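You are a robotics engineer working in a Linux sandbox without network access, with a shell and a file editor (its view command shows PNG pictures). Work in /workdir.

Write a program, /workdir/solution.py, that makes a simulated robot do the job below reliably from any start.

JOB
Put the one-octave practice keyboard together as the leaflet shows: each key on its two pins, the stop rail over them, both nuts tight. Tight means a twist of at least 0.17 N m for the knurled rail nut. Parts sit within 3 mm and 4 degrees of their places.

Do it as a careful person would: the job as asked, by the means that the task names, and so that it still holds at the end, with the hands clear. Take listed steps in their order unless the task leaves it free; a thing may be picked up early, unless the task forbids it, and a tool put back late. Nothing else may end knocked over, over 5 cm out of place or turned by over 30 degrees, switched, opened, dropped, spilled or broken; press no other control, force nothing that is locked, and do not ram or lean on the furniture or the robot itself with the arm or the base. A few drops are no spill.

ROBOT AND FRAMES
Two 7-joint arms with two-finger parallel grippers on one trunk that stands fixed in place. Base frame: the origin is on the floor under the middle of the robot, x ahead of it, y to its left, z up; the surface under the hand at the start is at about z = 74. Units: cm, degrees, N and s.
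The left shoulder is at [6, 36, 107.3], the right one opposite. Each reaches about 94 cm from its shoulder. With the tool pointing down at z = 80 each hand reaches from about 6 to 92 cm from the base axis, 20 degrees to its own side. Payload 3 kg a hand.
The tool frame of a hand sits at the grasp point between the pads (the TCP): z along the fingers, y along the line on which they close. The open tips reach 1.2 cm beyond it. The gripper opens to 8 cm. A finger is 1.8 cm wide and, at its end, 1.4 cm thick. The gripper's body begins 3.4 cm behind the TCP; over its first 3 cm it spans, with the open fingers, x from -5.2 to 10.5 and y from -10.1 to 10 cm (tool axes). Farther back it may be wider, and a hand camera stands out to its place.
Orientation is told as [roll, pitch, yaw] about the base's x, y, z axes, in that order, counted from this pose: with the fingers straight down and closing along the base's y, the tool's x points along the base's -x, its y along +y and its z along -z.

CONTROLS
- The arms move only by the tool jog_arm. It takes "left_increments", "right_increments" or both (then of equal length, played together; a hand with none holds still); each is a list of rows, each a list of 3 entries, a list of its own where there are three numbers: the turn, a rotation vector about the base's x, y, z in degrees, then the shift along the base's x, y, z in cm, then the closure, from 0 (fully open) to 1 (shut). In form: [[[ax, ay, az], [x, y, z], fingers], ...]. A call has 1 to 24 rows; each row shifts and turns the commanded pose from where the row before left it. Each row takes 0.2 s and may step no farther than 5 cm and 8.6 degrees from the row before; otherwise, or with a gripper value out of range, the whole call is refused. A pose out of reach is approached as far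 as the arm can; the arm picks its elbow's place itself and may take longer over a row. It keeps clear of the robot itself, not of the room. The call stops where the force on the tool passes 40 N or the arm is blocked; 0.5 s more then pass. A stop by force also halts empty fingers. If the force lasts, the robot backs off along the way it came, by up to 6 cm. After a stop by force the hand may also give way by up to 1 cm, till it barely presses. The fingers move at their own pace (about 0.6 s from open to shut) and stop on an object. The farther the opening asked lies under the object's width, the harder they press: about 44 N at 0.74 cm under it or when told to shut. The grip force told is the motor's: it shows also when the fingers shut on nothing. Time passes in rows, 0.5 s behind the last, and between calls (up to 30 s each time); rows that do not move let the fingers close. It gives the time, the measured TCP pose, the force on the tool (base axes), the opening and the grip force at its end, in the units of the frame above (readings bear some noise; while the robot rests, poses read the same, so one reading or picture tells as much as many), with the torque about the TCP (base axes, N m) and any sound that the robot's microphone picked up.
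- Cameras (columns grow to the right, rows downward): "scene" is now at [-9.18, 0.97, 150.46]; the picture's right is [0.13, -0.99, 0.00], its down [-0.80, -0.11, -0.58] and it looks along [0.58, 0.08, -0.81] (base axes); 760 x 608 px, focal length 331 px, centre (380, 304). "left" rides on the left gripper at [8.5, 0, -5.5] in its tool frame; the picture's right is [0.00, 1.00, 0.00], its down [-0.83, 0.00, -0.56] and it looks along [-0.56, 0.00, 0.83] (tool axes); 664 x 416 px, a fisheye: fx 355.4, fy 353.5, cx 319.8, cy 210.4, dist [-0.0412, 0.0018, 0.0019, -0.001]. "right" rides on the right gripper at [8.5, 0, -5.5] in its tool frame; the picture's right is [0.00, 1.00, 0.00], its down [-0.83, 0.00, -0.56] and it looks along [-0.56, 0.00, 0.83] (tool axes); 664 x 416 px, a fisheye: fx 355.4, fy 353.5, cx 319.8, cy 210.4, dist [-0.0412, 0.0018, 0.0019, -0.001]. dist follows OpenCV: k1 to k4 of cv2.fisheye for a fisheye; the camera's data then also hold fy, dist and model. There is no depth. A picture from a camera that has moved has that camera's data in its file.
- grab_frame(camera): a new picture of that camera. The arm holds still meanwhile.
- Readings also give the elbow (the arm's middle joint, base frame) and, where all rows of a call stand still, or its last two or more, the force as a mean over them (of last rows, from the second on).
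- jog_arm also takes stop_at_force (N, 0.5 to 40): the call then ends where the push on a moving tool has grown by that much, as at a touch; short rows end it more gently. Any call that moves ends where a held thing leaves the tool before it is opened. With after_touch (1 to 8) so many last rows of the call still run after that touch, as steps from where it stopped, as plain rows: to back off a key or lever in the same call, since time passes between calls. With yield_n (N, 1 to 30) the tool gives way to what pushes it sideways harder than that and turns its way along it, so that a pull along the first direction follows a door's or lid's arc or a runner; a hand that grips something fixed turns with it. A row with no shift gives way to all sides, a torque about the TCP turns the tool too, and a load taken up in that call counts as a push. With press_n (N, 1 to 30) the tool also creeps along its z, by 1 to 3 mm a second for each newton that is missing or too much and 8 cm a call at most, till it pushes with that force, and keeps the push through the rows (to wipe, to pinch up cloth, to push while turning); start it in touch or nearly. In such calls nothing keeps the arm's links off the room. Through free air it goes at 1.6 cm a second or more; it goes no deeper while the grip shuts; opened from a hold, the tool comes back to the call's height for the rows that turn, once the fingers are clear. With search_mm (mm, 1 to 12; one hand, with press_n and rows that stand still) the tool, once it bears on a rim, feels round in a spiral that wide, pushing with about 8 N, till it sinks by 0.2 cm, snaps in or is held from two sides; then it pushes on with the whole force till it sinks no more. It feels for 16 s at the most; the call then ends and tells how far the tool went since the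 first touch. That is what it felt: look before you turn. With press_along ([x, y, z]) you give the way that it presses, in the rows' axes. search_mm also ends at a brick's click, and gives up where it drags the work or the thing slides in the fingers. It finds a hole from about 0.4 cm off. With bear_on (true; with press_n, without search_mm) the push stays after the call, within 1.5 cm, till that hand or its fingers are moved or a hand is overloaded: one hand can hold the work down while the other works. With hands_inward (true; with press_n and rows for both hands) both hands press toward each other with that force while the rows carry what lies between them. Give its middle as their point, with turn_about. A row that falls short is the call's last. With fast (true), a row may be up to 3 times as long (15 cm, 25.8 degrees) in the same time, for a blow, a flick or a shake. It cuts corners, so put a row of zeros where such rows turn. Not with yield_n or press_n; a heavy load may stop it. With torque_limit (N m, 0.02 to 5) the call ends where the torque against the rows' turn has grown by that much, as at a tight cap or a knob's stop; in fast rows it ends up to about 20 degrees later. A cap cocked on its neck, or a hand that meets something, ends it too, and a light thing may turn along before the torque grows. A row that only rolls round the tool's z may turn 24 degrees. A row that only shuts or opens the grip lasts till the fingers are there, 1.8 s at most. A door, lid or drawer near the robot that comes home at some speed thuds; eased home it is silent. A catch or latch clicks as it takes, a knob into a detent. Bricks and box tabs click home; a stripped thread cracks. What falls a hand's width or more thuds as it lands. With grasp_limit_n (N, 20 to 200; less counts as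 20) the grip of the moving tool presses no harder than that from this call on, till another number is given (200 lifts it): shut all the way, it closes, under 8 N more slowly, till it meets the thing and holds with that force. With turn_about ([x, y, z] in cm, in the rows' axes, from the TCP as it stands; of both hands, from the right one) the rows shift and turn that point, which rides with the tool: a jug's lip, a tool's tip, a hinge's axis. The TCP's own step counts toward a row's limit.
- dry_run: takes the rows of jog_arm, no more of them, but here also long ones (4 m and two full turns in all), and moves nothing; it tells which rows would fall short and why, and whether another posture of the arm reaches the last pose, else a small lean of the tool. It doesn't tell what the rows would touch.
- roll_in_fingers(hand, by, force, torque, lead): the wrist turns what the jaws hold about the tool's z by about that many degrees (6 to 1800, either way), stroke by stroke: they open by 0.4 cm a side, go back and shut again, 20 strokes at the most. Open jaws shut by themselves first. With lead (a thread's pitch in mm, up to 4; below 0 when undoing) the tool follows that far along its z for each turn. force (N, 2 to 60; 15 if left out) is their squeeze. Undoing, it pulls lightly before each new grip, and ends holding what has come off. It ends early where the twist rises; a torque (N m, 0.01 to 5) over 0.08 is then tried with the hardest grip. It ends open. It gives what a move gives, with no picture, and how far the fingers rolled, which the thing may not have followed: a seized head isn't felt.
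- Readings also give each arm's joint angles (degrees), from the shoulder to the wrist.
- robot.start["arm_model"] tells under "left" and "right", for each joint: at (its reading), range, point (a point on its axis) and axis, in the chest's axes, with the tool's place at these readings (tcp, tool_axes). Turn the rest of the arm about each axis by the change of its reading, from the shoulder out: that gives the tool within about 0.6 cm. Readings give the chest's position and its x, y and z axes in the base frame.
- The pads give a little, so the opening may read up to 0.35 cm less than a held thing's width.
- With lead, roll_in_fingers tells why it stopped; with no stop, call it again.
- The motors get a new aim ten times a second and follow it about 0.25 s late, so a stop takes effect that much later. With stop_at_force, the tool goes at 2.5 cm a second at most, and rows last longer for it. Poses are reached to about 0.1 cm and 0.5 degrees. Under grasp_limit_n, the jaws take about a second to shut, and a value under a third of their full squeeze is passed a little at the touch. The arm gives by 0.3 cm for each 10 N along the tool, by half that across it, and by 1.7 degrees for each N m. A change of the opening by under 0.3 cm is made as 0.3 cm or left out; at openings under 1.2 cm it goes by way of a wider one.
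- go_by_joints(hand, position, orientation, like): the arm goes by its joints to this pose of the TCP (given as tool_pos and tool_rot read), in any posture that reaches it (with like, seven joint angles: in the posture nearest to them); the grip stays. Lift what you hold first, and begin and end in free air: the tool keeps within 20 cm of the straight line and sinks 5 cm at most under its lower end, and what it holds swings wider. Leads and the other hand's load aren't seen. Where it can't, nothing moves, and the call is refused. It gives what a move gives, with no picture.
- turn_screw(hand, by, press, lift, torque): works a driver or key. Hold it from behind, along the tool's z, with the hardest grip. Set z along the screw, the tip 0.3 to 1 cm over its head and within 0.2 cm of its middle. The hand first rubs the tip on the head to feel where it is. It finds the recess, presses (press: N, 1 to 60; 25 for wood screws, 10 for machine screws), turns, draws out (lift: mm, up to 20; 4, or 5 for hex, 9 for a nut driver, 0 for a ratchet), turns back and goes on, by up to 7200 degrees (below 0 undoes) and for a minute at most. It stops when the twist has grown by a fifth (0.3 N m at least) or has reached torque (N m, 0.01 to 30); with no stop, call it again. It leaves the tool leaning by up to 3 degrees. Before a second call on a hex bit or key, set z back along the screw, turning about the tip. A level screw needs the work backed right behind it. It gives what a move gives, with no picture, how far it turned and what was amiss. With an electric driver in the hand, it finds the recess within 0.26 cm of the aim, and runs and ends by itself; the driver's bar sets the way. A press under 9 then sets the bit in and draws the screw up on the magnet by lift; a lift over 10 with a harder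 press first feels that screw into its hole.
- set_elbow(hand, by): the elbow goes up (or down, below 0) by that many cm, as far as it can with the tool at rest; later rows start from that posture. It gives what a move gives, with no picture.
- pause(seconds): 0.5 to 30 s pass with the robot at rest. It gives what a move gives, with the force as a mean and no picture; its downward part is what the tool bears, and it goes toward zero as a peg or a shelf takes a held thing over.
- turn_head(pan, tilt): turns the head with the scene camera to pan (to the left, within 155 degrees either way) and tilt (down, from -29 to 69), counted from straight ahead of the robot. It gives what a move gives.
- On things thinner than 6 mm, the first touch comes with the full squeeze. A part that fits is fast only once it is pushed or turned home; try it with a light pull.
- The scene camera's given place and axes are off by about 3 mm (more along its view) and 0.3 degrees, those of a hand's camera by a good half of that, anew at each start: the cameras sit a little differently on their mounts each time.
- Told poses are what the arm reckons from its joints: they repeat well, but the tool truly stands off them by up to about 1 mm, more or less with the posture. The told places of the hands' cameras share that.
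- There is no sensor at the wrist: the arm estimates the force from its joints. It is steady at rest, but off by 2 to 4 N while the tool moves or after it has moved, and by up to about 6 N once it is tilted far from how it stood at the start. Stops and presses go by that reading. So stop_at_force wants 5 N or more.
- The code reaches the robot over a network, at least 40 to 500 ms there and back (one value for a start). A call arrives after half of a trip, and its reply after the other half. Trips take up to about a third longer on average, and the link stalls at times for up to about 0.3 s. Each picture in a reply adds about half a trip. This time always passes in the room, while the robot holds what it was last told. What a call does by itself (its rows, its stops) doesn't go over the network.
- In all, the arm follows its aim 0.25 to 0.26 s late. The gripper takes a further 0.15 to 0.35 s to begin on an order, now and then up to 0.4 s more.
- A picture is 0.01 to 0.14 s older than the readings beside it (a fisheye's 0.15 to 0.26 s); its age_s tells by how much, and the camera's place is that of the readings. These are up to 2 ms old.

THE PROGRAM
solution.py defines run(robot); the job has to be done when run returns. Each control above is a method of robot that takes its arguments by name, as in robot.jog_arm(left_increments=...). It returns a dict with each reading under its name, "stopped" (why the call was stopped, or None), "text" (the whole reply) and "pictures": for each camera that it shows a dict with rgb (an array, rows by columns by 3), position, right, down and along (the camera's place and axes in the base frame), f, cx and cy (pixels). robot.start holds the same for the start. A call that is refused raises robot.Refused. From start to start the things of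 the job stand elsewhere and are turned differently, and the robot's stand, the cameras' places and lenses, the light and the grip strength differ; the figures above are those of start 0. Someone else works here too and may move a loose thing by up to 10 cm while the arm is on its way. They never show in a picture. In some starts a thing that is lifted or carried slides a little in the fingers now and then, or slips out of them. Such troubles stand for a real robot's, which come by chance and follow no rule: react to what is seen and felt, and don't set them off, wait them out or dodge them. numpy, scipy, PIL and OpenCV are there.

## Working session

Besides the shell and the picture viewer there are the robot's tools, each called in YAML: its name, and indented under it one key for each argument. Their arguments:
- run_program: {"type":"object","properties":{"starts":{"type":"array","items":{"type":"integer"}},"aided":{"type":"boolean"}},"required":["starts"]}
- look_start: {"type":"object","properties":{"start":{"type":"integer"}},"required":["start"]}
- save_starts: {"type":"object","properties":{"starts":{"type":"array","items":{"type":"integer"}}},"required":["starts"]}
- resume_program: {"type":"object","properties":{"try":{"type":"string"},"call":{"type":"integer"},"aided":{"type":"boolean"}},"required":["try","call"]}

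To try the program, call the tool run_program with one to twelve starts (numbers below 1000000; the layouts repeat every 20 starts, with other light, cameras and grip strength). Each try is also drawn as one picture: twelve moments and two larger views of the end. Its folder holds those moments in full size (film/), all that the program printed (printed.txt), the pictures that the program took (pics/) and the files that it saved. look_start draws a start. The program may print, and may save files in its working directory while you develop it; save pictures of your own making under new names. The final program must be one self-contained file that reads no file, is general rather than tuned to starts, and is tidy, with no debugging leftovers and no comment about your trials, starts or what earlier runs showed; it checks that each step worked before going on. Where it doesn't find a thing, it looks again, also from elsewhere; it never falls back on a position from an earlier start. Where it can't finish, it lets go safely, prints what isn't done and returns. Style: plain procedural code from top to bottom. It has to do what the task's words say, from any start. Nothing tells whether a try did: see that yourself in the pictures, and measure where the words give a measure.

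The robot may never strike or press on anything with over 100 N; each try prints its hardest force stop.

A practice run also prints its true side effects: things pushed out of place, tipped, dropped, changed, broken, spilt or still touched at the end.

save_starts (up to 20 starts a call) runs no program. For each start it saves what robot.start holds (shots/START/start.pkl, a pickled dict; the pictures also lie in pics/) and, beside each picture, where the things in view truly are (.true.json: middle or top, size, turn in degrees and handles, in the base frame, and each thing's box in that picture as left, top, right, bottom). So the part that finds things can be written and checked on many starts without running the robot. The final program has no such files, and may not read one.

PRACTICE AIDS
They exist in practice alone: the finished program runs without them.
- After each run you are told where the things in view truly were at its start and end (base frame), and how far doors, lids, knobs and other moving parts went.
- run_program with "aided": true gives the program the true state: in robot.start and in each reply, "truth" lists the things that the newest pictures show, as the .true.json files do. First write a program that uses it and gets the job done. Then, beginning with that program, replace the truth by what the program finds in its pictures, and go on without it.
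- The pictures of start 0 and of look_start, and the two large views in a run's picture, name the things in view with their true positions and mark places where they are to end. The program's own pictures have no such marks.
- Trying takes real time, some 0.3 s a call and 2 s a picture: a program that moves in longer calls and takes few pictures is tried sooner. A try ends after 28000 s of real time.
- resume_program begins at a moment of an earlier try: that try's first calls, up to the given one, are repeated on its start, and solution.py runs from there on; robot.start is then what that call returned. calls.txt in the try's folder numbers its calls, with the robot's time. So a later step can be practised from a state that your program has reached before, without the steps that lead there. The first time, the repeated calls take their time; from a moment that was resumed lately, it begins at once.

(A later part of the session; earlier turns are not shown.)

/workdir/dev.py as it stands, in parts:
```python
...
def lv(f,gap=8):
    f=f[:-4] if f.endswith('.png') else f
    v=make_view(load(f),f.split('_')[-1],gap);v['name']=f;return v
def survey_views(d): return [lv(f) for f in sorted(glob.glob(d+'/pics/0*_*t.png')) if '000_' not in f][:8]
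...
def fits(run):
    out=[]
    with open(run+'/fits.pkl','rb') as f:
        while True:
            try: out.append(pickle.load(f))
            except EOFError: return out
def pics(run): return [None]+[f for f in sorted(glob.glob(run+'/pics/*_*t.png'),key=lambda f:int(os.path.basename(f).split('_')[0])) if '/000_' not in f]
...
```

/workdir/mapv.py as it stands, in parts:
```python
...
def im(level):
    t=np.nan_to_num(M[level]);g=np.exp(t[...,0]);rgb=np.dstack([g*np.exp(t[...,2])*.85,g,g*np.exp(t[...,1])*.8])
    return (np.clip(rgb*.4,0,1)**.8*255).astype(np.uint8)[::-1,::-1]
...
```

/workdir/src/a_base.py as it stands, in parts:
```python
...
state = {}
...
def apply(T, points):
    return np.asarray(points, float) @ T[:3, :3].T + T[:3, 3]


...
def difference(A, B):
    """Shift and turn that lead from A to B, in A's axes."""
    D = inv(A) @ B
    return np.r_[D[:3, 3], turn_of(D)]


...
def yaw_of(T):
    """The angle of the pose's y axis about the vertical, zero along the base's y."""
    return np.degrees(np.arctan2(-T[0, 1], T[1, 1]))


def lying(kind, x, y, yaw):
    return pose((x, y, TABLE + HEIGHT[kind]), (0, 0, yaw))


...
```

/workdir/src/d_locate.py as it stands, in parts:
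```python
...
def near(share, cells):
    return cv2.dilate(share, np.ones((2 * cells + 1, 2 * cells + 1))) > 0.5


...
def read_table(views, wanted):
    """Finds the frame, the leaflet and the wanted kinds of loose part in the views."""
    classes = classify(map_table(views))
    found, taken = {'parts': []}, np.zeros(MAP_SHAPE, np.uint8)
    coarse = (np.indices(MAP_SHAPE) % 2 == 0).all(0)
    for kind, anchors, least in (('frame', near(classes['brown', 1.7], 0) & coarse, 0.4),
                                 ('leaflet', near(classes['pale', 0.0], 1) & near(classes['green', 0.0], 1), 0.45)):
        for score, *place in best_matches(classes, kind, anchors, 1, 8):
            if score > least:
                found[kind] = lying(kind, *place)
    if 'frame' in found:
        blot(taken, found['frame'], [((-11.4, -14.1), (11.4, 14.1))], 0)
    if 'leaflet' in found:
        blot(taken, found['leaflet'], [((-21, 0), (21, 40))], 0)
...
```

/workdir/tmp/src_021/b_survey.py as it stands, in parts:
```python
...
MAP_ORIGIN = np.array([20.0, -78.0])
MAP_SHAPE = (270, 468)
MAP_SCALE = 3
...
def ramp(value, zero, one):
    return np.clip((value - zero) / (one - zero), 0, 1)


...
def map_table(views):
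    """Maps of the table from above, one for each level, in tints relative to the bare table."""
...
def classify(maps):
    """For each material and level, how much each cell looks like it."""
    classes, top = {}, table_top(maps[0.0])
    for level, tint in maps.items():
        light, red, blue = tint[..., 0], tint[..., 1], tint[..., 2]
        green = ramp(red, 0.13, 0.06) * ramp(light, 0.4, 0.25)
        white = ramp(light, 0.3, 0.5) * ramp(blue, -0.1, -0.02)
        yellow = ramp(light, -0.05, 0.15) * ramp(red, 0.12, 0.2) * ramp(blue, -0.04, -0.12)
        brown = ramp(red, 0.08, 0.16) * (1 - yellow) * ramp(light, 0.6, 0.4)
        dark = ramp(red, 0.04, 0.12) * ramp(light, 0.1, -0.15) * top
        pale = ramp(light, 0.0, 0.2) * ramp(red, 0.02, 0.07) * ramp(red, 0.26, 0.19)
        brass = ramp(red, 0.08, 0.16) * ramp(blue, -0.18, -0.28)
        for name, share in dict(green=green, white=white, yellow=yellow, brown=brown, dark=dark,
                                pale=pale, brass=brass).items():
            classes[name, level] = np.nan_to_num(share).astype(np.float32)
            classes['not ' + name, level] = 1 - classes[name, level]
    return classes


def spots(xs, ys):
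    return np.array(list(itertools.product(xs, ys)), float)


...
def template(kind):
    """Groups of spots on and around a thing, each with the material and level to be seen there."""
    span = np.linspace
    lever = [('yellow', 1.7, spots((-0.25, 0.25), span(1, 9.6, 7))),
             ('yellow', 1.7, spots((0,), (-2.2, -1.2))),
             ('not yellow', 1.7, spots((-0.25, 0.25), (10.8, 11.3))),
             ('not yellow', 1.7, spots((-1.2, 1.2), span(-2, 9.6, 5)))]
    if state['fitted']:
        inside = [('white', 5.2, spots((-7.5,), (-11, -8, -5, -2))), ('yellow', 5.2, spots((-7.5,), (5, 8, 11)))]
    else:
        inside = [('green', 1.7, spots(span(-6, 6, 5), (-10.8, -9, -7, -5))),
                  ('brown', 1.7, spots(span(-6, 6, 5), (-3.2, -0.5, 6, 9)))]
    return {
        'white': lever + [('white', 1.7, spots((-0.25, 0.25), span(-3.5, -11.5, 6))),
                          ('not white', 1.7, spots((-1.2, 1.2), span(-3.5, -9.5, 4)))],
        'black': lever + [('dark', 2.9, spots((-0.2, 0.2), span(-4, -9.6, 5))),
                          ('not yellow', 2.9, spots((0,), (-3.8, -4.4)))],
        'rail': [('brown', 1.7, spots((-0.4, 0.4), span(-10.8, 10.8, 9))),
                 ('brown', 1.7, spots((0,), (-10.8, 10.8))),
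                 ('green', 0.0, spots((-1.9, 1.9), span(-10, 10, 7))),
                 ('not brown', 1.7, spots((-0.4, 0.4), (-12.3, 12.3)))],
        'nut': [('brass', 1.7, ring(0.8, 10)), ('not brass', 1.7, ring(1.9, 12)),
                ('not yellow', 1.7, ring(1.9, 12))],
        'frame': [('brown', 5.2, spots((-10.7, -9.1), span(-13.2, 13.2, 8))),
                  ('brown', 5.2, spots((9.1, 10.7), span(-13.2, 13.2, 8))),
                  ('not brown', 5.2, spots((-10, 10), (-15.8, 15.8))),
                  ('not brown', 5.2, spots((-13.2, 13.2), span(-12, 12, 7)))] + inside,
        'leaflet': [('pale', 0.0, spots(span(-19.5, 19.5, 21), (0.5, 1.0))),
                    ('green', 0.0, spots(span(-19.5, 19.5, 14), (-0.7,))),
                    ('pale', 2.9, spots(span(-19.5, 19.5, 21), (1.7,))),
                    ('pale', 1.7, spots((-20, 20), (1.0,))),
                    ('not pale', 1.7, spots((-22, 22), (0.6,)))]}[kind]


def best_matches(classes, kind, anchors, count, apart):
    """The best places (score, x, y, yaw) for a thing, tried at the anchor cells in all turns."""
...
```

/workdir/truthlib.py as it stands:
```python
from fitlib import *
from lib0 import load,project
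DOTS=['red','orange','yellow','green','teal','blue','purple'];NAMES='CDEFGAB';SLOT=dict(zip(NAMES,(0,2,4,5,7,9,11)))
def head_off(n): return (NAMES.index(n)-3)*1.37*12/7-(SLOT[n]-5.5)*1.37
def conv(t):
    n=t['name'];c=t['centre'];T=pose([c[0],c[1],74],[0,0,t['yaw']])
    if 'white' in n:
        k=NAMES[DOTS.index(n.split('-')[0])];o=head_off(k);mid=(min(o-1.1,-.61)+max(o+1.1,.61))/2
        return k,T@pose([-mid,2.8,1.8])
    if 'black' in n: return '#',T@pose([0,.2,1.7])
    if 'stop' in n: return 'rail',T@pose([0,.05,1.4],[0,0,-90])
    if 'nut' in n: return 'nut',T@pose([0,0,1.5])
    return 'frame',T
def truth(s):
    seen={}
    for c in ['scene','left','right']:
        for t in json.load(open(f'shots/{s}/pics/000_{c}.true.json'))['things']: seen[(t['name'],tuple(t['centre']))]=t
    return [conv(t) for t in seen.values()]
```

```bash
cd /workdir; cat tmp/dbg.py; echo ------; cat mkres.py; echo ------; cat dev.py; echo ------; cat lg.py; echo -----; cat ov.py; echo -----; cat mapv.py; echo ----; cat t1.py; ls runs | tail -20; nproc; free -g
```

```text
np.set_printoptions(precision=2,suppress=True,linewidth=200)
import os as _os
_log=open('log.txt','w')
def note(*a): print(*a,file=_log,flush=True)
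_look=look
_n=[0]
def look(hand):
    v=_look(hand);_n[0]+=1;note('  [pic %d]'%_n[0]);return v
import pickle as _pk
_fits=open('fits.pkl','wb')
def look(hand):
    v=_look(hand);_n[0]+=1;v['n']=_n[0];note('  [pic %d]'%_n[0]);return v
_fit=fit
def fit(kind,views,base,spread,reach,inner=np.eye(4),covers=()):
    T,q=_fit(kind,views,base,spread,reach,inner,covers)
    for view in views: _pk.dump(dict(n=view['n'],kind=kind,T=T,q=q,covers=list(covers)+view['load'],gap=view['gap'],mount=dict(state['mount']),lens=state['lens'],base=base,spread=spread,reach=reach,inner=inner,fitted=list(state['fitted']),frame=state.get('frame')),_fits);_fits.flush()
    return T,q

_states=open('states.pkl','wb')
_install=install
def install(kind,where):
    _pk.dump({k:v for k,v in state.items() if k not in ('robot','reply')}|{'time':state['reply']['time']},_states);_states.flush()
    _install(kind,where)
------
from dev import *
import base64,subprocess
# mkres.py run time [test.py]: builds a solution that resumes with the state saved at that time
run='runs/'+sys.argv[1];t=float(sys.argv[2]);S=[]
if os.path.exists(run+'/states.pkl'):
    with open(run+'/states.pkl','rb') as f:
        while True:
            try:S.append(pickle.load(f))
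            except EOFError:break
    st=min(S,key=lambda s:abs(s['time']-t));t=st['time']
else:
    f=[f for f in fits(run) if len(f['fitted'])==12][0]
    st=dict(fitted=f['fitted'],mount=f['mount'],lens=f['lens'],parts=[],load=None,calibrated={'left','right'},hand='right',opening={h:8. for h in SIDE})
calls=[l.split() for l in open(run+'/calls.txt') if l[0].isdigit()]
print('call',min(calls,key=lambda c:abs(float(c[1])-t)))
open('tmp/resume.py','w').write("""
import base64 as _b
def run(robot):
    state.clear();state.update(_pk.loads(_b.b64decode(%r)));state.update(robot=robot,reply=robot.start)
    call('pause',seconds=.5)
    test()
def test():
    assemble();clear_hand()
    for hand in SIDE: park(hand)
"""%base64.b64encode(pickle.dumps(st)))
subprocess.run(['python','mk.py','tmp/dbg.py','tmp/resume.py']+sys.argv[3:])
------
import sys,glob,json,pickle,time,os
sys.path.insert(0,'/workdir')
import numpy as np,cv2
def build(extra=()):
    fs=sorted(glob.glob('/workdir/src/[a-y]_*.py'))+list(extra)
    return ''.join(open(f).read() for f in fs)
exec(compile(build(),'built','exec'))
from lib0 import load
from truthlib import truth
np.set_printoptions(precision=2,suppress=True,linewidth=170)
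_d=pickle.load(open('/workdir/shots/0/start.pkl','rb'))
def _tool(r,h):
    T=np.eye(4);T[:3,:3]=Rotation.from_euler('xyz',r[h+'_tool_rot'],degrees=True).as_matrix();T[:3,3]=r[h+'_tool_pos'];return T@DOWN
state['mount']={h:np.eye(4) for h in SIDE}
state['lens']={h:inv(_tool(_d,h))@camera_pose(_d['pictures'][h]) for h in SIDE}
def lv(f,gap=8):
    f=f[:-4] if f.endswith('.png') else f
    v=make_view(load(f),f.split('_')[-1],gap);v['name']=f;return v
def survey_views(d): return [lv(f) for f in sorted(glob.glob(d+'/pics/0*_*t.png')) if '000_' not in f][:8]
def note(*a): pass
ORDER=[('C',0),('D',2),('E',4),('black',1),('black',3),('F',5),('G',7),('A',9),('B',11),('black',6),('black',8),('black',10),('rail',0),('nut',-1),('nut',1)]
state['fitted']=[]
def fits(run):
    out=[]
    with open(run+'/fits.pkl','rb') as f:
        while True:
            try: out.append(pickle.load(f))
            except EOFError: return out
def pics(run): return [None]+[f for f in sorted(glob.glob(run+'/pics/*_*t.png'),key=lambda f:int(os.path.basename(f).split('_')[0])) if '/000_' not in f]
def fview(run,f):
    state['fitted']=f['fitted'];state['mount']=f['mount'];state['lens']=f['lens'];return lv(pics(run)[f['n']],f['gap'])
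def overlay(v,items,sc=2,gamma=.7):
    im=cv2.resize((255*(v['rgb'][...,::-1]/255)**gamma).astype(np.uint8),None,fx=sc,fy=sc,interpolation=cv2.INTER_CUBIC)
    for kind,Tw,covers in items:
        T=inv(eye_of(v))@Tw;e=seen_edges(v,outline(kind),T,kind,covers)
        if len(e)==0: continue
        f,n,c=find_edges(v,e,T,2);uv=pixels(v,apply(T,e[:,:3]));m=((uv-f)*n).sum(1)
        for p,mm,cc in zip(uv,m,c):
            cv2.circle(im,tuple(np.rint(((p+.5)*sc-.5)*16).astype(int)),20,(0,255,0) if cc>2 and abs(mm)<1.3 else (0,0,255) if cc>2 else (255,128,0),-1,cv2.LINE_AA,4)
    return im
------
import sys,glob,re
# lg.py prefix... : digest of run logs
for pat in sys.argv[1:]:
  for d in sorted(glob.glob('/workdir/runs/'+pat+'*')):
    L=open(d+'/log.txt').read().split('\n');print('==',d[14:]);pic=0;out='';seat=[];el=0
    for l in L:
        m=re.match(r'  \[pic (\d+)',l)
        if m: pic=int(m[1]);continue
        nums=lambda l:[float(x) for x in l[l.index('[')+1:l.index(']')].split()]
        if re.match(r'(\w|black|rail|nut) -?\d+ (left|right)',l):
            t=l.split();out+=' |%s%s %s%s'%(t[0][:2],t[1],t[2][0],' STAGE' if t[-2]=='True' else '')
        elif l.startswith('  grip'):
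            g=eval(l[7:].replace('np.float64',''))
            if g.get('cost',0)>2.5: out+=' '+','.join('%s%g'%(k[0],v) for k,v in g.items())
        elif l.startswith('TROUBLE'): out+='\n   p%d %s\n'%(pic,l)
        elif l.startswith('SHORT'): out+=' SHORT'
        elif l.startswith('NOT'): out+=' NOTSEATED@%d'%pic
        elif l.startswith('STOP'): out+=' x' if 'changed by as much' in l else ' STOP@%d(%s)'%(pic,l[5:90])
        elif l.startswith('    ELBOW'): el+=1
        elif l.startswith('    JOINTS'): out+=' JOINTS'
        elif l.startswith('survey'): out+=' [survey %d]'%(l.count("'")//2)
        elif l.startswith('  held'):
            q=float(l.split()[1][1:]);n=nums(l)
            if q>.58 and (max(map(abs,n[:3]))>.2 or max(map(abs,n[3:]))>1.6): out+=' SLIDE@%d%s'%(pic,n)
            elif q<.66 and q>.58: out+=' lowq@%d'%pic
        elif l.startswith('  seat'):
            q=float(l.split()[1][1:]);n=nums(l);seat.append(max(map(abs,n)))
            if q<.6: out+=' seatq%.2f@%d'%(q,pic)
        elif l.startswith('  frame wide'):
            if pic>16: out+=' W%s@%d'%(l.split()[2],pic)
        elif l.startswith('  frame'):
            if float(l.split()[1][1:])<.5 and pic>16: out+=' fq@%d'%pic
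        elif l.startswith('  roll'): out+=' r' if l.startswith('  roll None') else ' R(%s)'%(l.split('asked for ')[1].split()[0] if 'asked for' in l else l[7:60])
        elif l.startswith('  nut q'): out+='%.2f'%nums(l)[2]
        elif l.startswith('  down False'): out+=' downstop'
    print(out,'\n  seat max',max(seat,default=0),'elbows',el,'pics',pic)
-----
from dev import *
# ov.py run scale n...
run='runs/'+sys.argv[1];sc=float(sys.argv[2]);F=fits(run);ims=[]
for n in map(int,sys.argv[3:]):
    fs=[f for f in F if f['n']==n]
    if fs:
        best={}
        for f in fs:
            k=f['kind'] if n>8 else id(f)
            if k not in best or f['q']>best[k]['q']:best[k]=f
        v=fview(run,fs[0]);im=overlay(v,[(f['kind'],f['T'],f['covers']) for f in best.values()],sc)
    else: im=overlay(lv(pics(run)[n]),[],sc)
    cv2.putText(im,str(n),(5,20),0,.7,(0,255,255),2);ims.append(im)
c=1 if sc>1.4 else 2 if sc>.8 else 3
while len(ims)%c: ims.append(0*ims[0])
cv2.imwrite('tmp/m.png',np.vstack([np.hstack(ims[i:i+c]) for i in range(0,len(ims),c)]))
-----
from dev import *
run='runs/'+sys.argv[1];ns=list(map(int,sys.argv[2:]));F=fits(run)
f=[f for f in F if f['n']>=ns[0]][0];state['fitted']=f['fitted'];state['mount']=f['mount']
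V=[lv(pics(run)[n]) for n in ns];M=map_table(V);C=classify(M)
def im(level):
    t=np.nan_to_num(M[level]);g=np.exp(t[...,0]);rgb=np.dstack([g*np.exp(t[...,2])*.85,g,g*np.exp(t[...,1])*.8])
    return (np.clip(rgb*.4,0,1)**.8*255).astype(np.uint8)[::-1,::-1]
cv2.imwrite('tmp/m.png',cv2.resize(np.vstack([im(1.7),im(2.9)]),None,fx=2.5,fy=2.5,interpolation=cv2.INTER_CUBIC))
----
from dev import *
W=list('CDEFGAB')+['black']*5+['rail','nut','nut']
for s in map(int,sys.argv[1:]):
    state['verbose']=s==0
    V=survey_views(f'runs/006_start{s}');t=time.time()
    F=read_table(V,W);tr=truth(s);o=[]
    for p in F['parts']:
        k='#' if p['kind']=='black' else p['kind']
        d=min((difference(T,p['pose']) for n,T in tr if n==k),key=lambda d:norm(d[:2]))
        o.append('%s %.1f,%.1f,%.0f'%(k,d[0],d[1],0 if k=='nut' else wrap(2*d[5])/2 if k=='rail' else d[5]))
    print(s,len(o),' | '.join(o),'%.1fs'%(time.time()-t))
018_start12
019_start12
020_start12
021_start0
021_start1
021_start2
021_start3
022_start24
022_start25
022_start26
022_start27
022_start28
022_start29
022_start30
022_start31
022_start32
022_start33
022_start34
022_start39
023_start25
2
               total        used        free      shared  buff/cache   available
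Mem:               3           0           3           0           0           3
Swap:              0           0           0
```

```bash
cd /workdir; ls runs/022_start25 runs/022_start31; cat runs/022_start25/printed.txt | tail -80
```

```text
runs/022_start25:
calls.txt
film
film.png
fits.pkl
log.txt
pics
printed.txt
solution.py
states.pkl

runs/022_start31:
calls.txt
film
film.png
fits.pkl
log.txt
pics
printed.txt
solution.py
states.pkl
Trying again: the E has been moved
Trying again: the left arm was stopped: stopped in row 3 (left hand): the held thing left the tool; the commanded pose is now the measured one
Trying again: the right arm was stopped: stopped in row 4 (right hand): the held thing left the tool; the commanded pose is now the measured one
Trying again: the right arm was stopped: stopped in row 4 (right hand): the held thing left the tool; the commanded pose is now the measured one
Trying again: no way to take the black
Trying again: no way to take the black
Trying again: no way to take the black
Trying again: no way to take the black
Trying again: no way to take the black
Not done: black 10
Not done: rail 0
Not done: nut -1
Not done: nut 1
```

```bash
cd /workdir; grep -n "survey\|found" runs/022_start25/log.txt | sed -n 45,75p; python mapv.py 022_start25 80 81 82 83 84 85 86 87
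```

```text
392:   found rail 1.00 1.00 [80.33 37.15] 27
393:   found nut 1.00 0.88 [ 70.35 -34.84] 0
394:   found nut 1.00 1.00 [73.34 -2.09] 0
395:survey ['A', 'B', 'black', 'black', 'black', 'rail', 'nut', 'nut'] True True
458:   found white 1.00 1.00 [ 58.08 -17.58] -89
459:   found black 1.00 0.86 [ 62.01 -11.43] -84
460:   found black 1.00 1.00 [ 63.49 -23.42] -96
461:   found black 0.97 1.00 [80.01  6.55] -10
462:   found rail 0.99 1.00 [80.37 37.16] 27
463:   found nut 1.00 1.00 [ 70.4  -34.77] 0
464:   found nut 1.00 1.00 [73.36 -2.09] 0
465:survey ['B', 'black', 'black', 'black', 'rail', 'nut', 'nut'] False True
488:   found white 1.00 1.00 [ 58.06 -17.65] -89
489:   found black 1.00 1.00 [ 61.94 -11.37] -84
490:   found black 1.00 1.00 [ 63.53 -23.49] -96
491:   found black 0.98 0.93 [79.94  6.56] -10
492:   found rail 0.99 1.00 [80.29 36.97] 26
493:   found nut 1.00 1.00 [ 70.41 -34.79] 0
494:   found nut 1.00 1.00 [73.44 -2.04] 0
495:survey ['B', 'black', 'black', 'black', 'rail', 'nut', 'nut'] True True
585:   found black 0.98 1.00 [79.96  6.6 ] -10
586:   found black 0.76 0.24 [59.91 -2.15] -95
587:   found black 0.74 0.76 [57.4  -2.99] -89
588:   found rail 1.00 1.00 [80.34 37.18] 26
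589:   found nut 1.00 0.92 [ 70.45 -34.75] 0
590:   found nut 1.00 1.00 [73.35 -2.11] 0
591:survey ['black', 'black', 'rail', 'nut', 'nut'] False True
614:   found black 0.98 0.97 [79.93  6.54] -10
615:   found black 0.46 0.10 [58.32 -9.34] 104
616:   found rail 1.00 1.00 [80.35 37.05] 27
617:   found nut 1.00 1.00 [ 70.35 -34.73] 0
```

View /workdir/tmp/m.png

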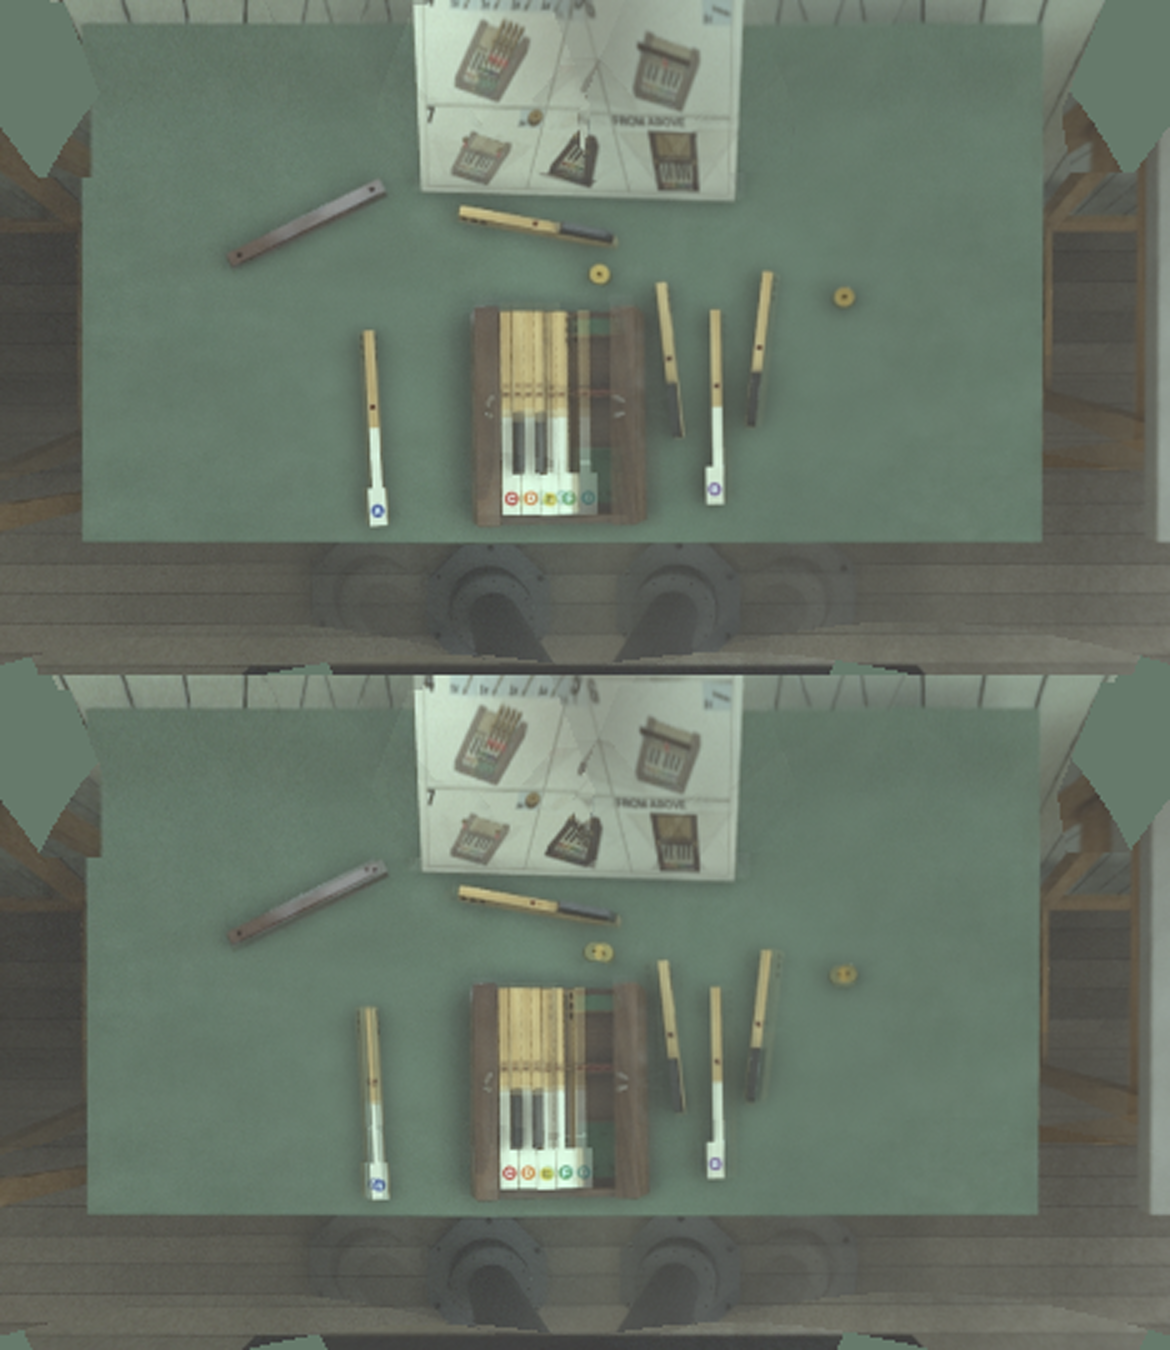

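```bash
cd /workdir; awk '/\[pic/{p=$2} /^survey/{print p, $0} /found rail/{print "   ", p, $0} /TROUBLE/{print p,$0}' runs/022_start25/log.txt | cut -c1-150; for s in 31 34; do echo == $s; awk '/\[pic/{p=$2} /^survey/{print p, $0}  /TROUBLE/{print p,$0}' runs/022_start$s/log.txt | cut -c1-170; done
```

```text
    8]    found rail 0.98 0.97 [80.58 37.2 ] 26
8] survey ['F', 'A', 'E', 'B', 'C', 'G', 'D', 'black', 'black', 'black', 'black', 'black', 'rail', 'nut', 'nut'] True True
34] TROUBLE the E has been moved 147.0
    42]    found rail 0.99 1.00 [80.37 37.17] 27
42] survey ['F', 'A', 'B', 'G', 'E', 'black', 'black', 'black', 'black', 'black', 'rail', 'nut', 'nut'] True True
79] TROUBLE the left arm was stopped: stopped in row 3 (left hand): the held thing left the tool; the commanded pose is now the measured one 363.2
    87]    found rail 0.98 1.00 [80.34 37.15] 26
87] survey ['A', 'B', 'black', 'black', 'black', 'rail', 'nut', 'nut'] False True
    97]    found rail 1.00 1.00 [80.33 37.15] 27
97] survey ['A', 'B', 'black', 'black', 'black', 'rail', 'nut', 'nut'] True True
106] TROUBLE the right arm was stopped: stopped in row 4 (right hand): the held thing left the tool; the commanded pose is now the measured one 483.8
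    114]    found rail 0.99 1.00 [80.37 37.16] 27
114] survey ['B', 'black', 'black', 'black', 'rail', 'nut', 'nut'] False True
    124]    found rail 0.99 1.00 [80.29 36.97] 26
124] survey ['B', 'black', 'black', 'black', 'rail', 'nut', 'nut'] True True
140] TROUBLE the right arm was stopped: stopped in row 4 (right hand): the held thing left the tool; the commanded pose is now the measured one 620.8
    148]    found rail 1.00 1.00 [80.34 37.18] 26
148] survey ['black', 'black', 'rail', 'nut', 'nut'] False True
    158]    found rail 1.00 1.00 [80.35 37.05] 27
158] survey ['black', 'rail', 'nut', 'nut'] True True
165] TROUBLE no way to take the black 726.5
    173]    found rail 0.98 1.00 [80.32 37.12] 26
173] survey ['rail', 'nut', 'nut'] True True
    183]    found rail 1.00 1.00 [80.32 37.18] 27
183] survey ['rail', 'nut', 'nut'] True True
183] TROUBLE no way to take the black 786.1
    191]    found rail 0.98 1.00 [80.37 37.22] 27
191] survey ['rail', 'nut', 'nut'] True True
    201]    found rail 0.99 1.00 [80.34 36.98] 26
201] survey ['rail', 'nut', 'nut'] True True
201] TROUBLE no way to take the black 859.9
    209]    found rail 0.98 1.00 [80.33 37.15] 26
209] survey ['rail', 'nut', 'nut'] True True
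    219]    found rail 0.98 1.00 [80.32 37.1 ] 27
219] survey ['rail', 'nut', 'nut'] True True
219] TROUBLE no way to take the black 931.5
    227]    found rail 0.96 1.00 [80.3  37.16] 27
227] survey ['rail', 'nut', 'nut'] True True
    237]    found rail 0.99 1.00 [80.32 37.12] 27
237] survey ['rail', 'nut', 'nut'] True True
237] TROUBLE no way to take the black 1006.9
== 31
8] survey ['F', 'A', 'C', 'B', 'E', 'D', 'G', 'black', 'black', 'black', 'black', 'black', 'rail', 'nut', 'nut'] True True
63] TROUBLE the right arm was stopped: stopped in row 7 (right hand): the held thing left the tool; the commanded pose is now the measured one 365.6
71] survey ['A', 'B', 'G', 'black', 'black', 'rail', 'nut', 'nut'] True True
81] survey ['A', 'B', 'G', 'black', 'black', 'rail', 'nut', 'nut'] True True
85] TROUBLE the G is not where it was 462.2
93] survey ['A', 'B', 'G', 'black', 'black', 'rail', 'nut', 'nut'] True True
103] survey ['A', 'B', 'G', 'black', 'black', 'rail', 'nut', 'nut'] True True
104] TROUBLE the G is not where it was 550.8
112] survey ['A', 'B', 'G', 'black', 'black', 'rail', 'nut', 'nut'] True True
122] survey ['A', 'B', 'G', 'black', 'black', 'rail', 'nut', 'nut'] True True
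123] TROUBLE the G is not where it was 638.2
131] survey ['A', 'B', 'G', 'black', 'black', 'rail', 'nut', 'nut'] True True
141] survey ['A', 'B', 'G', 'black', 'black', 'rail', 'nut', 'nut'] True True
142] TROUBLE the G is not where it was 727.7
== 34
8] survey ['D', 'C', 'F', 'E', 'A', 'G', 'B', 'black', 'black', 'black', 'black', 'black', 'rail', 'nut', 'nut'] False True
18] survey ['D', 'C', 'F', 'A', 'E', 'G', 'B', 'black', 'black', 'black', 'black', 'black', 'rail', 'nut', 'nut'] True True
72] TROUBLE the G has been moved 306.1
80] survey ['G', 'A', 'B', 'black', 'black', 'black', 'rail', 'nut', 'nut'] False True
90] survey ['G', 'A', 'B', 'black', 'black', 'black', 'rail', 'nut', 'nut'] True True
146] TROUBLE the nut is not to be made out in the fingers 636.3
154] survey ['nut', 'nut'] True True
157] TROUBLE the nut is not to be made out in the fingers 692.7
165] survey ['nut', 'nut'] True True
168] TROUBLE the nut is not to be made out in the fingers 748.3
176] survey ['nut', 'nut'] True True
179] TROUBLE the nut is not to be made out in the fingers 804.1
187] survey ['nut', 'nut'] True True
```

```bash
cd /workdir; for s in 24 25 26 27 28 29 30 31 32 33 34 39; do echo "$s: $(grep -c 'Trying' runs/022_start$s/printed.txt) $(grep 'Not done' runs/022_start$s/printed.txt | tr '\n' ' ' | cut -c1-80)"; done; cat runs/022_start34/printed.txt; tail -12 runs/022_start34/log.txt | cut -c1-200
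```

```text
24: 5 Not done: D 2 Not done: E 4 Not done: black 1 Not done: black 3 Not done: F 5 No
25: 9 Not done: black 10 Not done: rail 0 Not done: nut -1 Not done: nut 1 
26: 2 
27: 5 Not done: nut -1 Not done: nut 1 
28: 2 
29: 0 
30: 5 Not done: nut -1 Not done: nut 1 
31: 5 Not done: G 7 Not done: A 9 Not done: B 11 Not done: black 6 Not done: black 8 N
32: 1 
33: 2 
34: 5 
39: 5 Not done: C 0 Not done: D 2 Not done: E 4 Not done: black 1 Not done: black 3 No
Trying again: the G has been moved
Trying again: the nut is not to be made out in the fingers
Trying again: the nut is not to be made out in the fingers
Trying again: the nut is not to be made out in the fingers
Trying again: the nut is not to be made out in the fingers
  roll None 720.0 5 89.6 [ 0.03 -0.09  0.65] [-0.5, 0.2, -58.5] [0.05, 0.29, -0.1] 1181.9
  [pic 211]
  nut q1.00 [  0.03  -0.06   0.32   0.     0.   117.64]
  roll None 720.0 5 90.1 [ 0.04 -0.15  0.38] [-0.8, -0.1, -59.0] [0.1, 0.31, 0.02] 1234.5
  [pic 212]
  nut q0.92 [  0.06  -0.1    0.13   0.     0.01 117.64]
  roll the twist at the wrist rose to the torque asked for 69.0 3 -64.2 [ 0.14 -0.08  0.38] [0.0, -0.1, 110.1] [0.15, 0.12, 0.02] 1260.0
    lean -1 right [32.9, 16.5, 8.6, 131.5, -4.3, 32.2, -65.2] -68 [45.5  -0.65 86.51]
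  [pic 213]
  frame q1.00 [ 0.02 -0.05  0.04 -0.   -0.01  0.15]
  seat q0.92 [ 0.02 -0.07  0.09]
    lean 1 right [53.2, 12.1, -11.2, 130.7, 3.7, 37.2, 96.8] 99 [45.73 -0.38 90.41]
```

```bash
cd /workdir; cat > t9.py <<'E'
from dev import *
# frame template scores per group
for run,ns in (('022_start34',range(1,9)),('022_start34',range(73,81)),('022_start25',range(80,88)),('022_start25',range(107,115)),('022_start31',range(64,72))):
    run='runs/'+run;F=fits(run);ns=list(ns)
    f=[f for f in F if f['n']>=ns[0]][0];state['fitted']=f['fitted'];state['mount']=f['mount']
    fr=[f for f in F if f['kind']=='frame' and f['n']>ns[-1] and f['q']>.7][0]['T']
    V=[lv(pics(run)[n]) for n in ns];C=classify(map_table(V))
    coarse = (np.indices(MAP_SHAPE) % 2 == 0).all(0)
    m=best_matches(C,'frame',near(C['brown',1.7],0)&coarse,1,8)
    print(run,ns[0],np.round(m,2),fr[:2,3],round(yaw_of(fr)))
    for name,level,w in template('frame'):
        c=np.rint((apply(fr,np.c_[w,0*w[:,0]])[:,:2]-MAP_ORIGIN)*MAP_SCALE).astype(int)
        print('   ',name,level,'%.2f'%C[name,level][c[:,0],c[:,1]].mean(),end='')
    c=np.rint((fr[:2,3]-MAP_ORIGIN)*MAP_SCALE).astype(int);print(' anchor',C['brown',1.7][c[0]-1:c[0]+2,c[1]-1:c[1]+2].ravel())
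E
python t9.py; python mapv.py 022_start34 1 2 3 4 5 6 7 8; python -c "
import cv2;im=cv2.imread('tmp/m.png');cv2.imwrite('tmp/m.png',im[:675])"
```

```text
runs/022_start34 1 [[  0.36  44.     8.67 270.  ]] [44.09  9.32] -88
    brown 5.2 1.00    brown 5.2 1.00    not brown 5.2 0.50    not brown 5.2 0.24    green 1.7 0.99    brown 1.7 1.00 anchor [1. 1. 1. 1. 1. 1. 1. 1. 1.]
runs/022_start34 73 [[  0.28  44.67   8.   274.  ]] [44.08  9.25] -88
    brown 5.2 1.00    brown 5.2 1.00    not brown 5.2 0.50    not brown 5.2 0.54    white 5.2 0.75    yellow 5.2 1.00 anchor [0.   0.   0.   0.   0.   0.   0.   0.01 0.29]
runs/022_start25 80 [[  0.26  58.67   0.   294.  ]] [54.23  3.42] -90
    brown 5.2 1.00    brown 5.2 1.00    not brown 5.2 1.00    not brown 5.2 0.90    white 5.2 0.75    yellow 5.2 1.00 anchor [0.   0.   0.   0.   0.   0.1  0.   0.   0.01]
runs/022_start25 107 [[  0.25  54.    -8.   270.  ]] [54.23  3.51] -90
    brown 5.2 1.00    brown 5.2 1.00    not brown 5.2 1.00    not brown 5.2 0.86    white 5.2 0.75    yellow 5.2 1.00 anchor [0.   0.   0.   0.   0.14 0.21 0.   0.   0.07]
runs/022_start31 64 [[  0.61  55.33   6.   262.  ]] [54.56  6.37] -96
    brown 5.2 1.00    brown 5.2 1.00    not brown 5.2 0.75    not brown 5.2 0.70    white 5.2 0.75    yellow 5.2 1.00 anchor [0.   0.   0.95 0.42 0.47 1.   0.54 0.83 0.51]
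```

View /workdir/tmp/m.png

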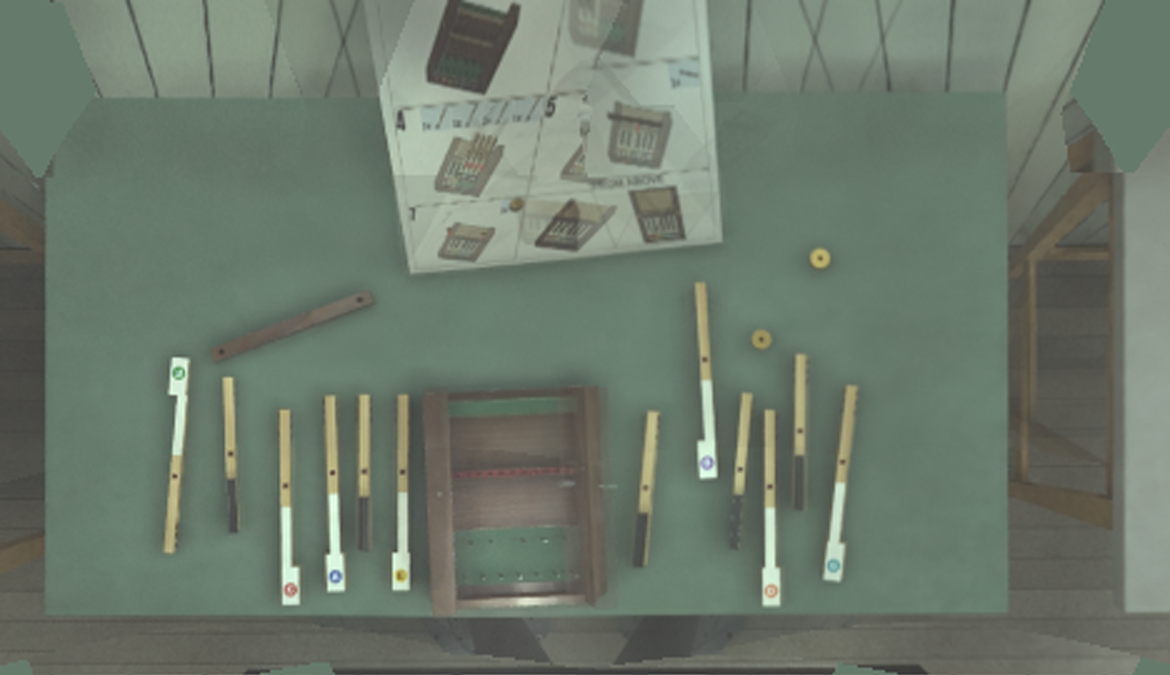

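```bash
cd /workdir; cp -r src tmp/src_024; python - <<'E'
import re
p='src/b_survey.py';s=open(p).read()
s=s.replace("brown = ramp(red, 0.08, 0.16) * (1 - yellow) * ramp(light, 0.6, 0.4)\n","brown = ramp(red, 0.08, 0.16) * (1 - yellow) * ramp(light, 0.6, 0.4) * top\n")
s=s.replace("""                  ('not brown', 5.2, spots((-10, 10), (-15.8, 15.8))),
                  ('not brown', 5.2, spots((-13.2, 13.2), span(-12, 12, 7)))] + inside,""","""                  ('not brown', 5.2, spots((-10, 10), (-15.8, -16.8, 15.8, 16.8))),
                  ('not brown', 5.2, spots((-15, -13.2, 13.2, 15), span(-12, 12, 7)))] + inside,""")
s=s.replace("inside = [('white', 5.2, spots((-7.5,), (-11, -8, -5, -2))), ('yellow', 5.2, spots((-7.5,), (5, 8, 11)))]","inside = [('white', 5.2, spots((-7.5,), (-8, -5, -2))), ('yellow', 5.2, spots((-7.5,), (2, 5, 8, 11)))]")
open(p,'w').write(s)
p='src/d_locate.py';s=open(p).read()
s=s.replace("('frame', near(classes['brown', 1.7], 0) & coarse, 0.4)","('frame', near(classes['brown', 1.7], 24) & coarse, 0.35)")
open(p,'w').write(s)
E
cat >> t9.py <<'E'
E
sed -i "s/near(C\['brown',1.7\],0)/near(C['brown',1.7],24)/" t9.py; python t9.py | grep runs; cat > t10.py <<'E'
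from dev import *
coarse = (np.indices(MAP_SHAPE) % 2 == 0).all(0)
for s in range(20):
    state['fitted']=[]
    V=survey_views(f'runs/006_start{s}');C=classify(map_table(V));t=time.time()
    m=best_matches(C,'frame',near(C['brown',1.7],24)&coarse,2,8);T=[T for n,T in truth(s) if n=='frame'][0]
    d=difference(T,lying('frame',*m[0][1:]))
    print(s,'%.2f/%.2f %.1f,%.1f,%.0f %.1fs'%(m[0][0],m[1][0] if len(m)>1 else 0,d[0],d[1],d[5],time.time()-t),end=' | ')
E
python t10.py
```

```text
runs/022_start34 1 [[  0.51  43.33   8.67 270.  ]] [44.09  9.32] -88
runs/022_start34 73 [[  0.74  42.67   9.33 270.  ]] [44.08  9.25] -88
runs/022_start25 80 [[  0.82  54.67   3.33 272.  ]] [54.23  3.42] -90
runs/022_start25 107 [[  0.82  54.67   3.33 272.  ]] [54.23  3.51] -90
runs/022_start31 64 [[  0.68  54.67   6.67 266.  ]] [54.56  6.37] -96
0 0.60/0.27 0.2,-0.1,-1 0.9s | 1 0.98/0.38 -0.4,0.3,1 0.8s | 2 0.77/0.28 -0.7,-0.1,3 1.0s | 3 0.86/0.39 -0.6,-0.6,1 0.8s | 4 0.69/0.29 -0.8,-0.3,-0 0.7s | 5 0.85/0.28 0.2,0.4,-1 0.9s | 6 0.77/0.24 0.5,0.0,-1 1.0s | 7 0.56/0.36 0.7,-0.4,1 1.2s | 8 0.93/0.32 0.1,-0.3,2 0.8s | 9 0.76/0.28 -0.2,-0.0,-0 0.7s | Traceback (most recent call last):
  File "/workdir/t10.py", line 5, in <module>
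    V=survey_views(f'runs/006_start{s}');C=classify(map_table(V));t=time.time()
                                           ~~~~~~~~^^^^^^^^^^^^^^
  File "built", line 217, in classify
  File "built", line 212, in table_top
ValueError: max() iterable argument is empty
```

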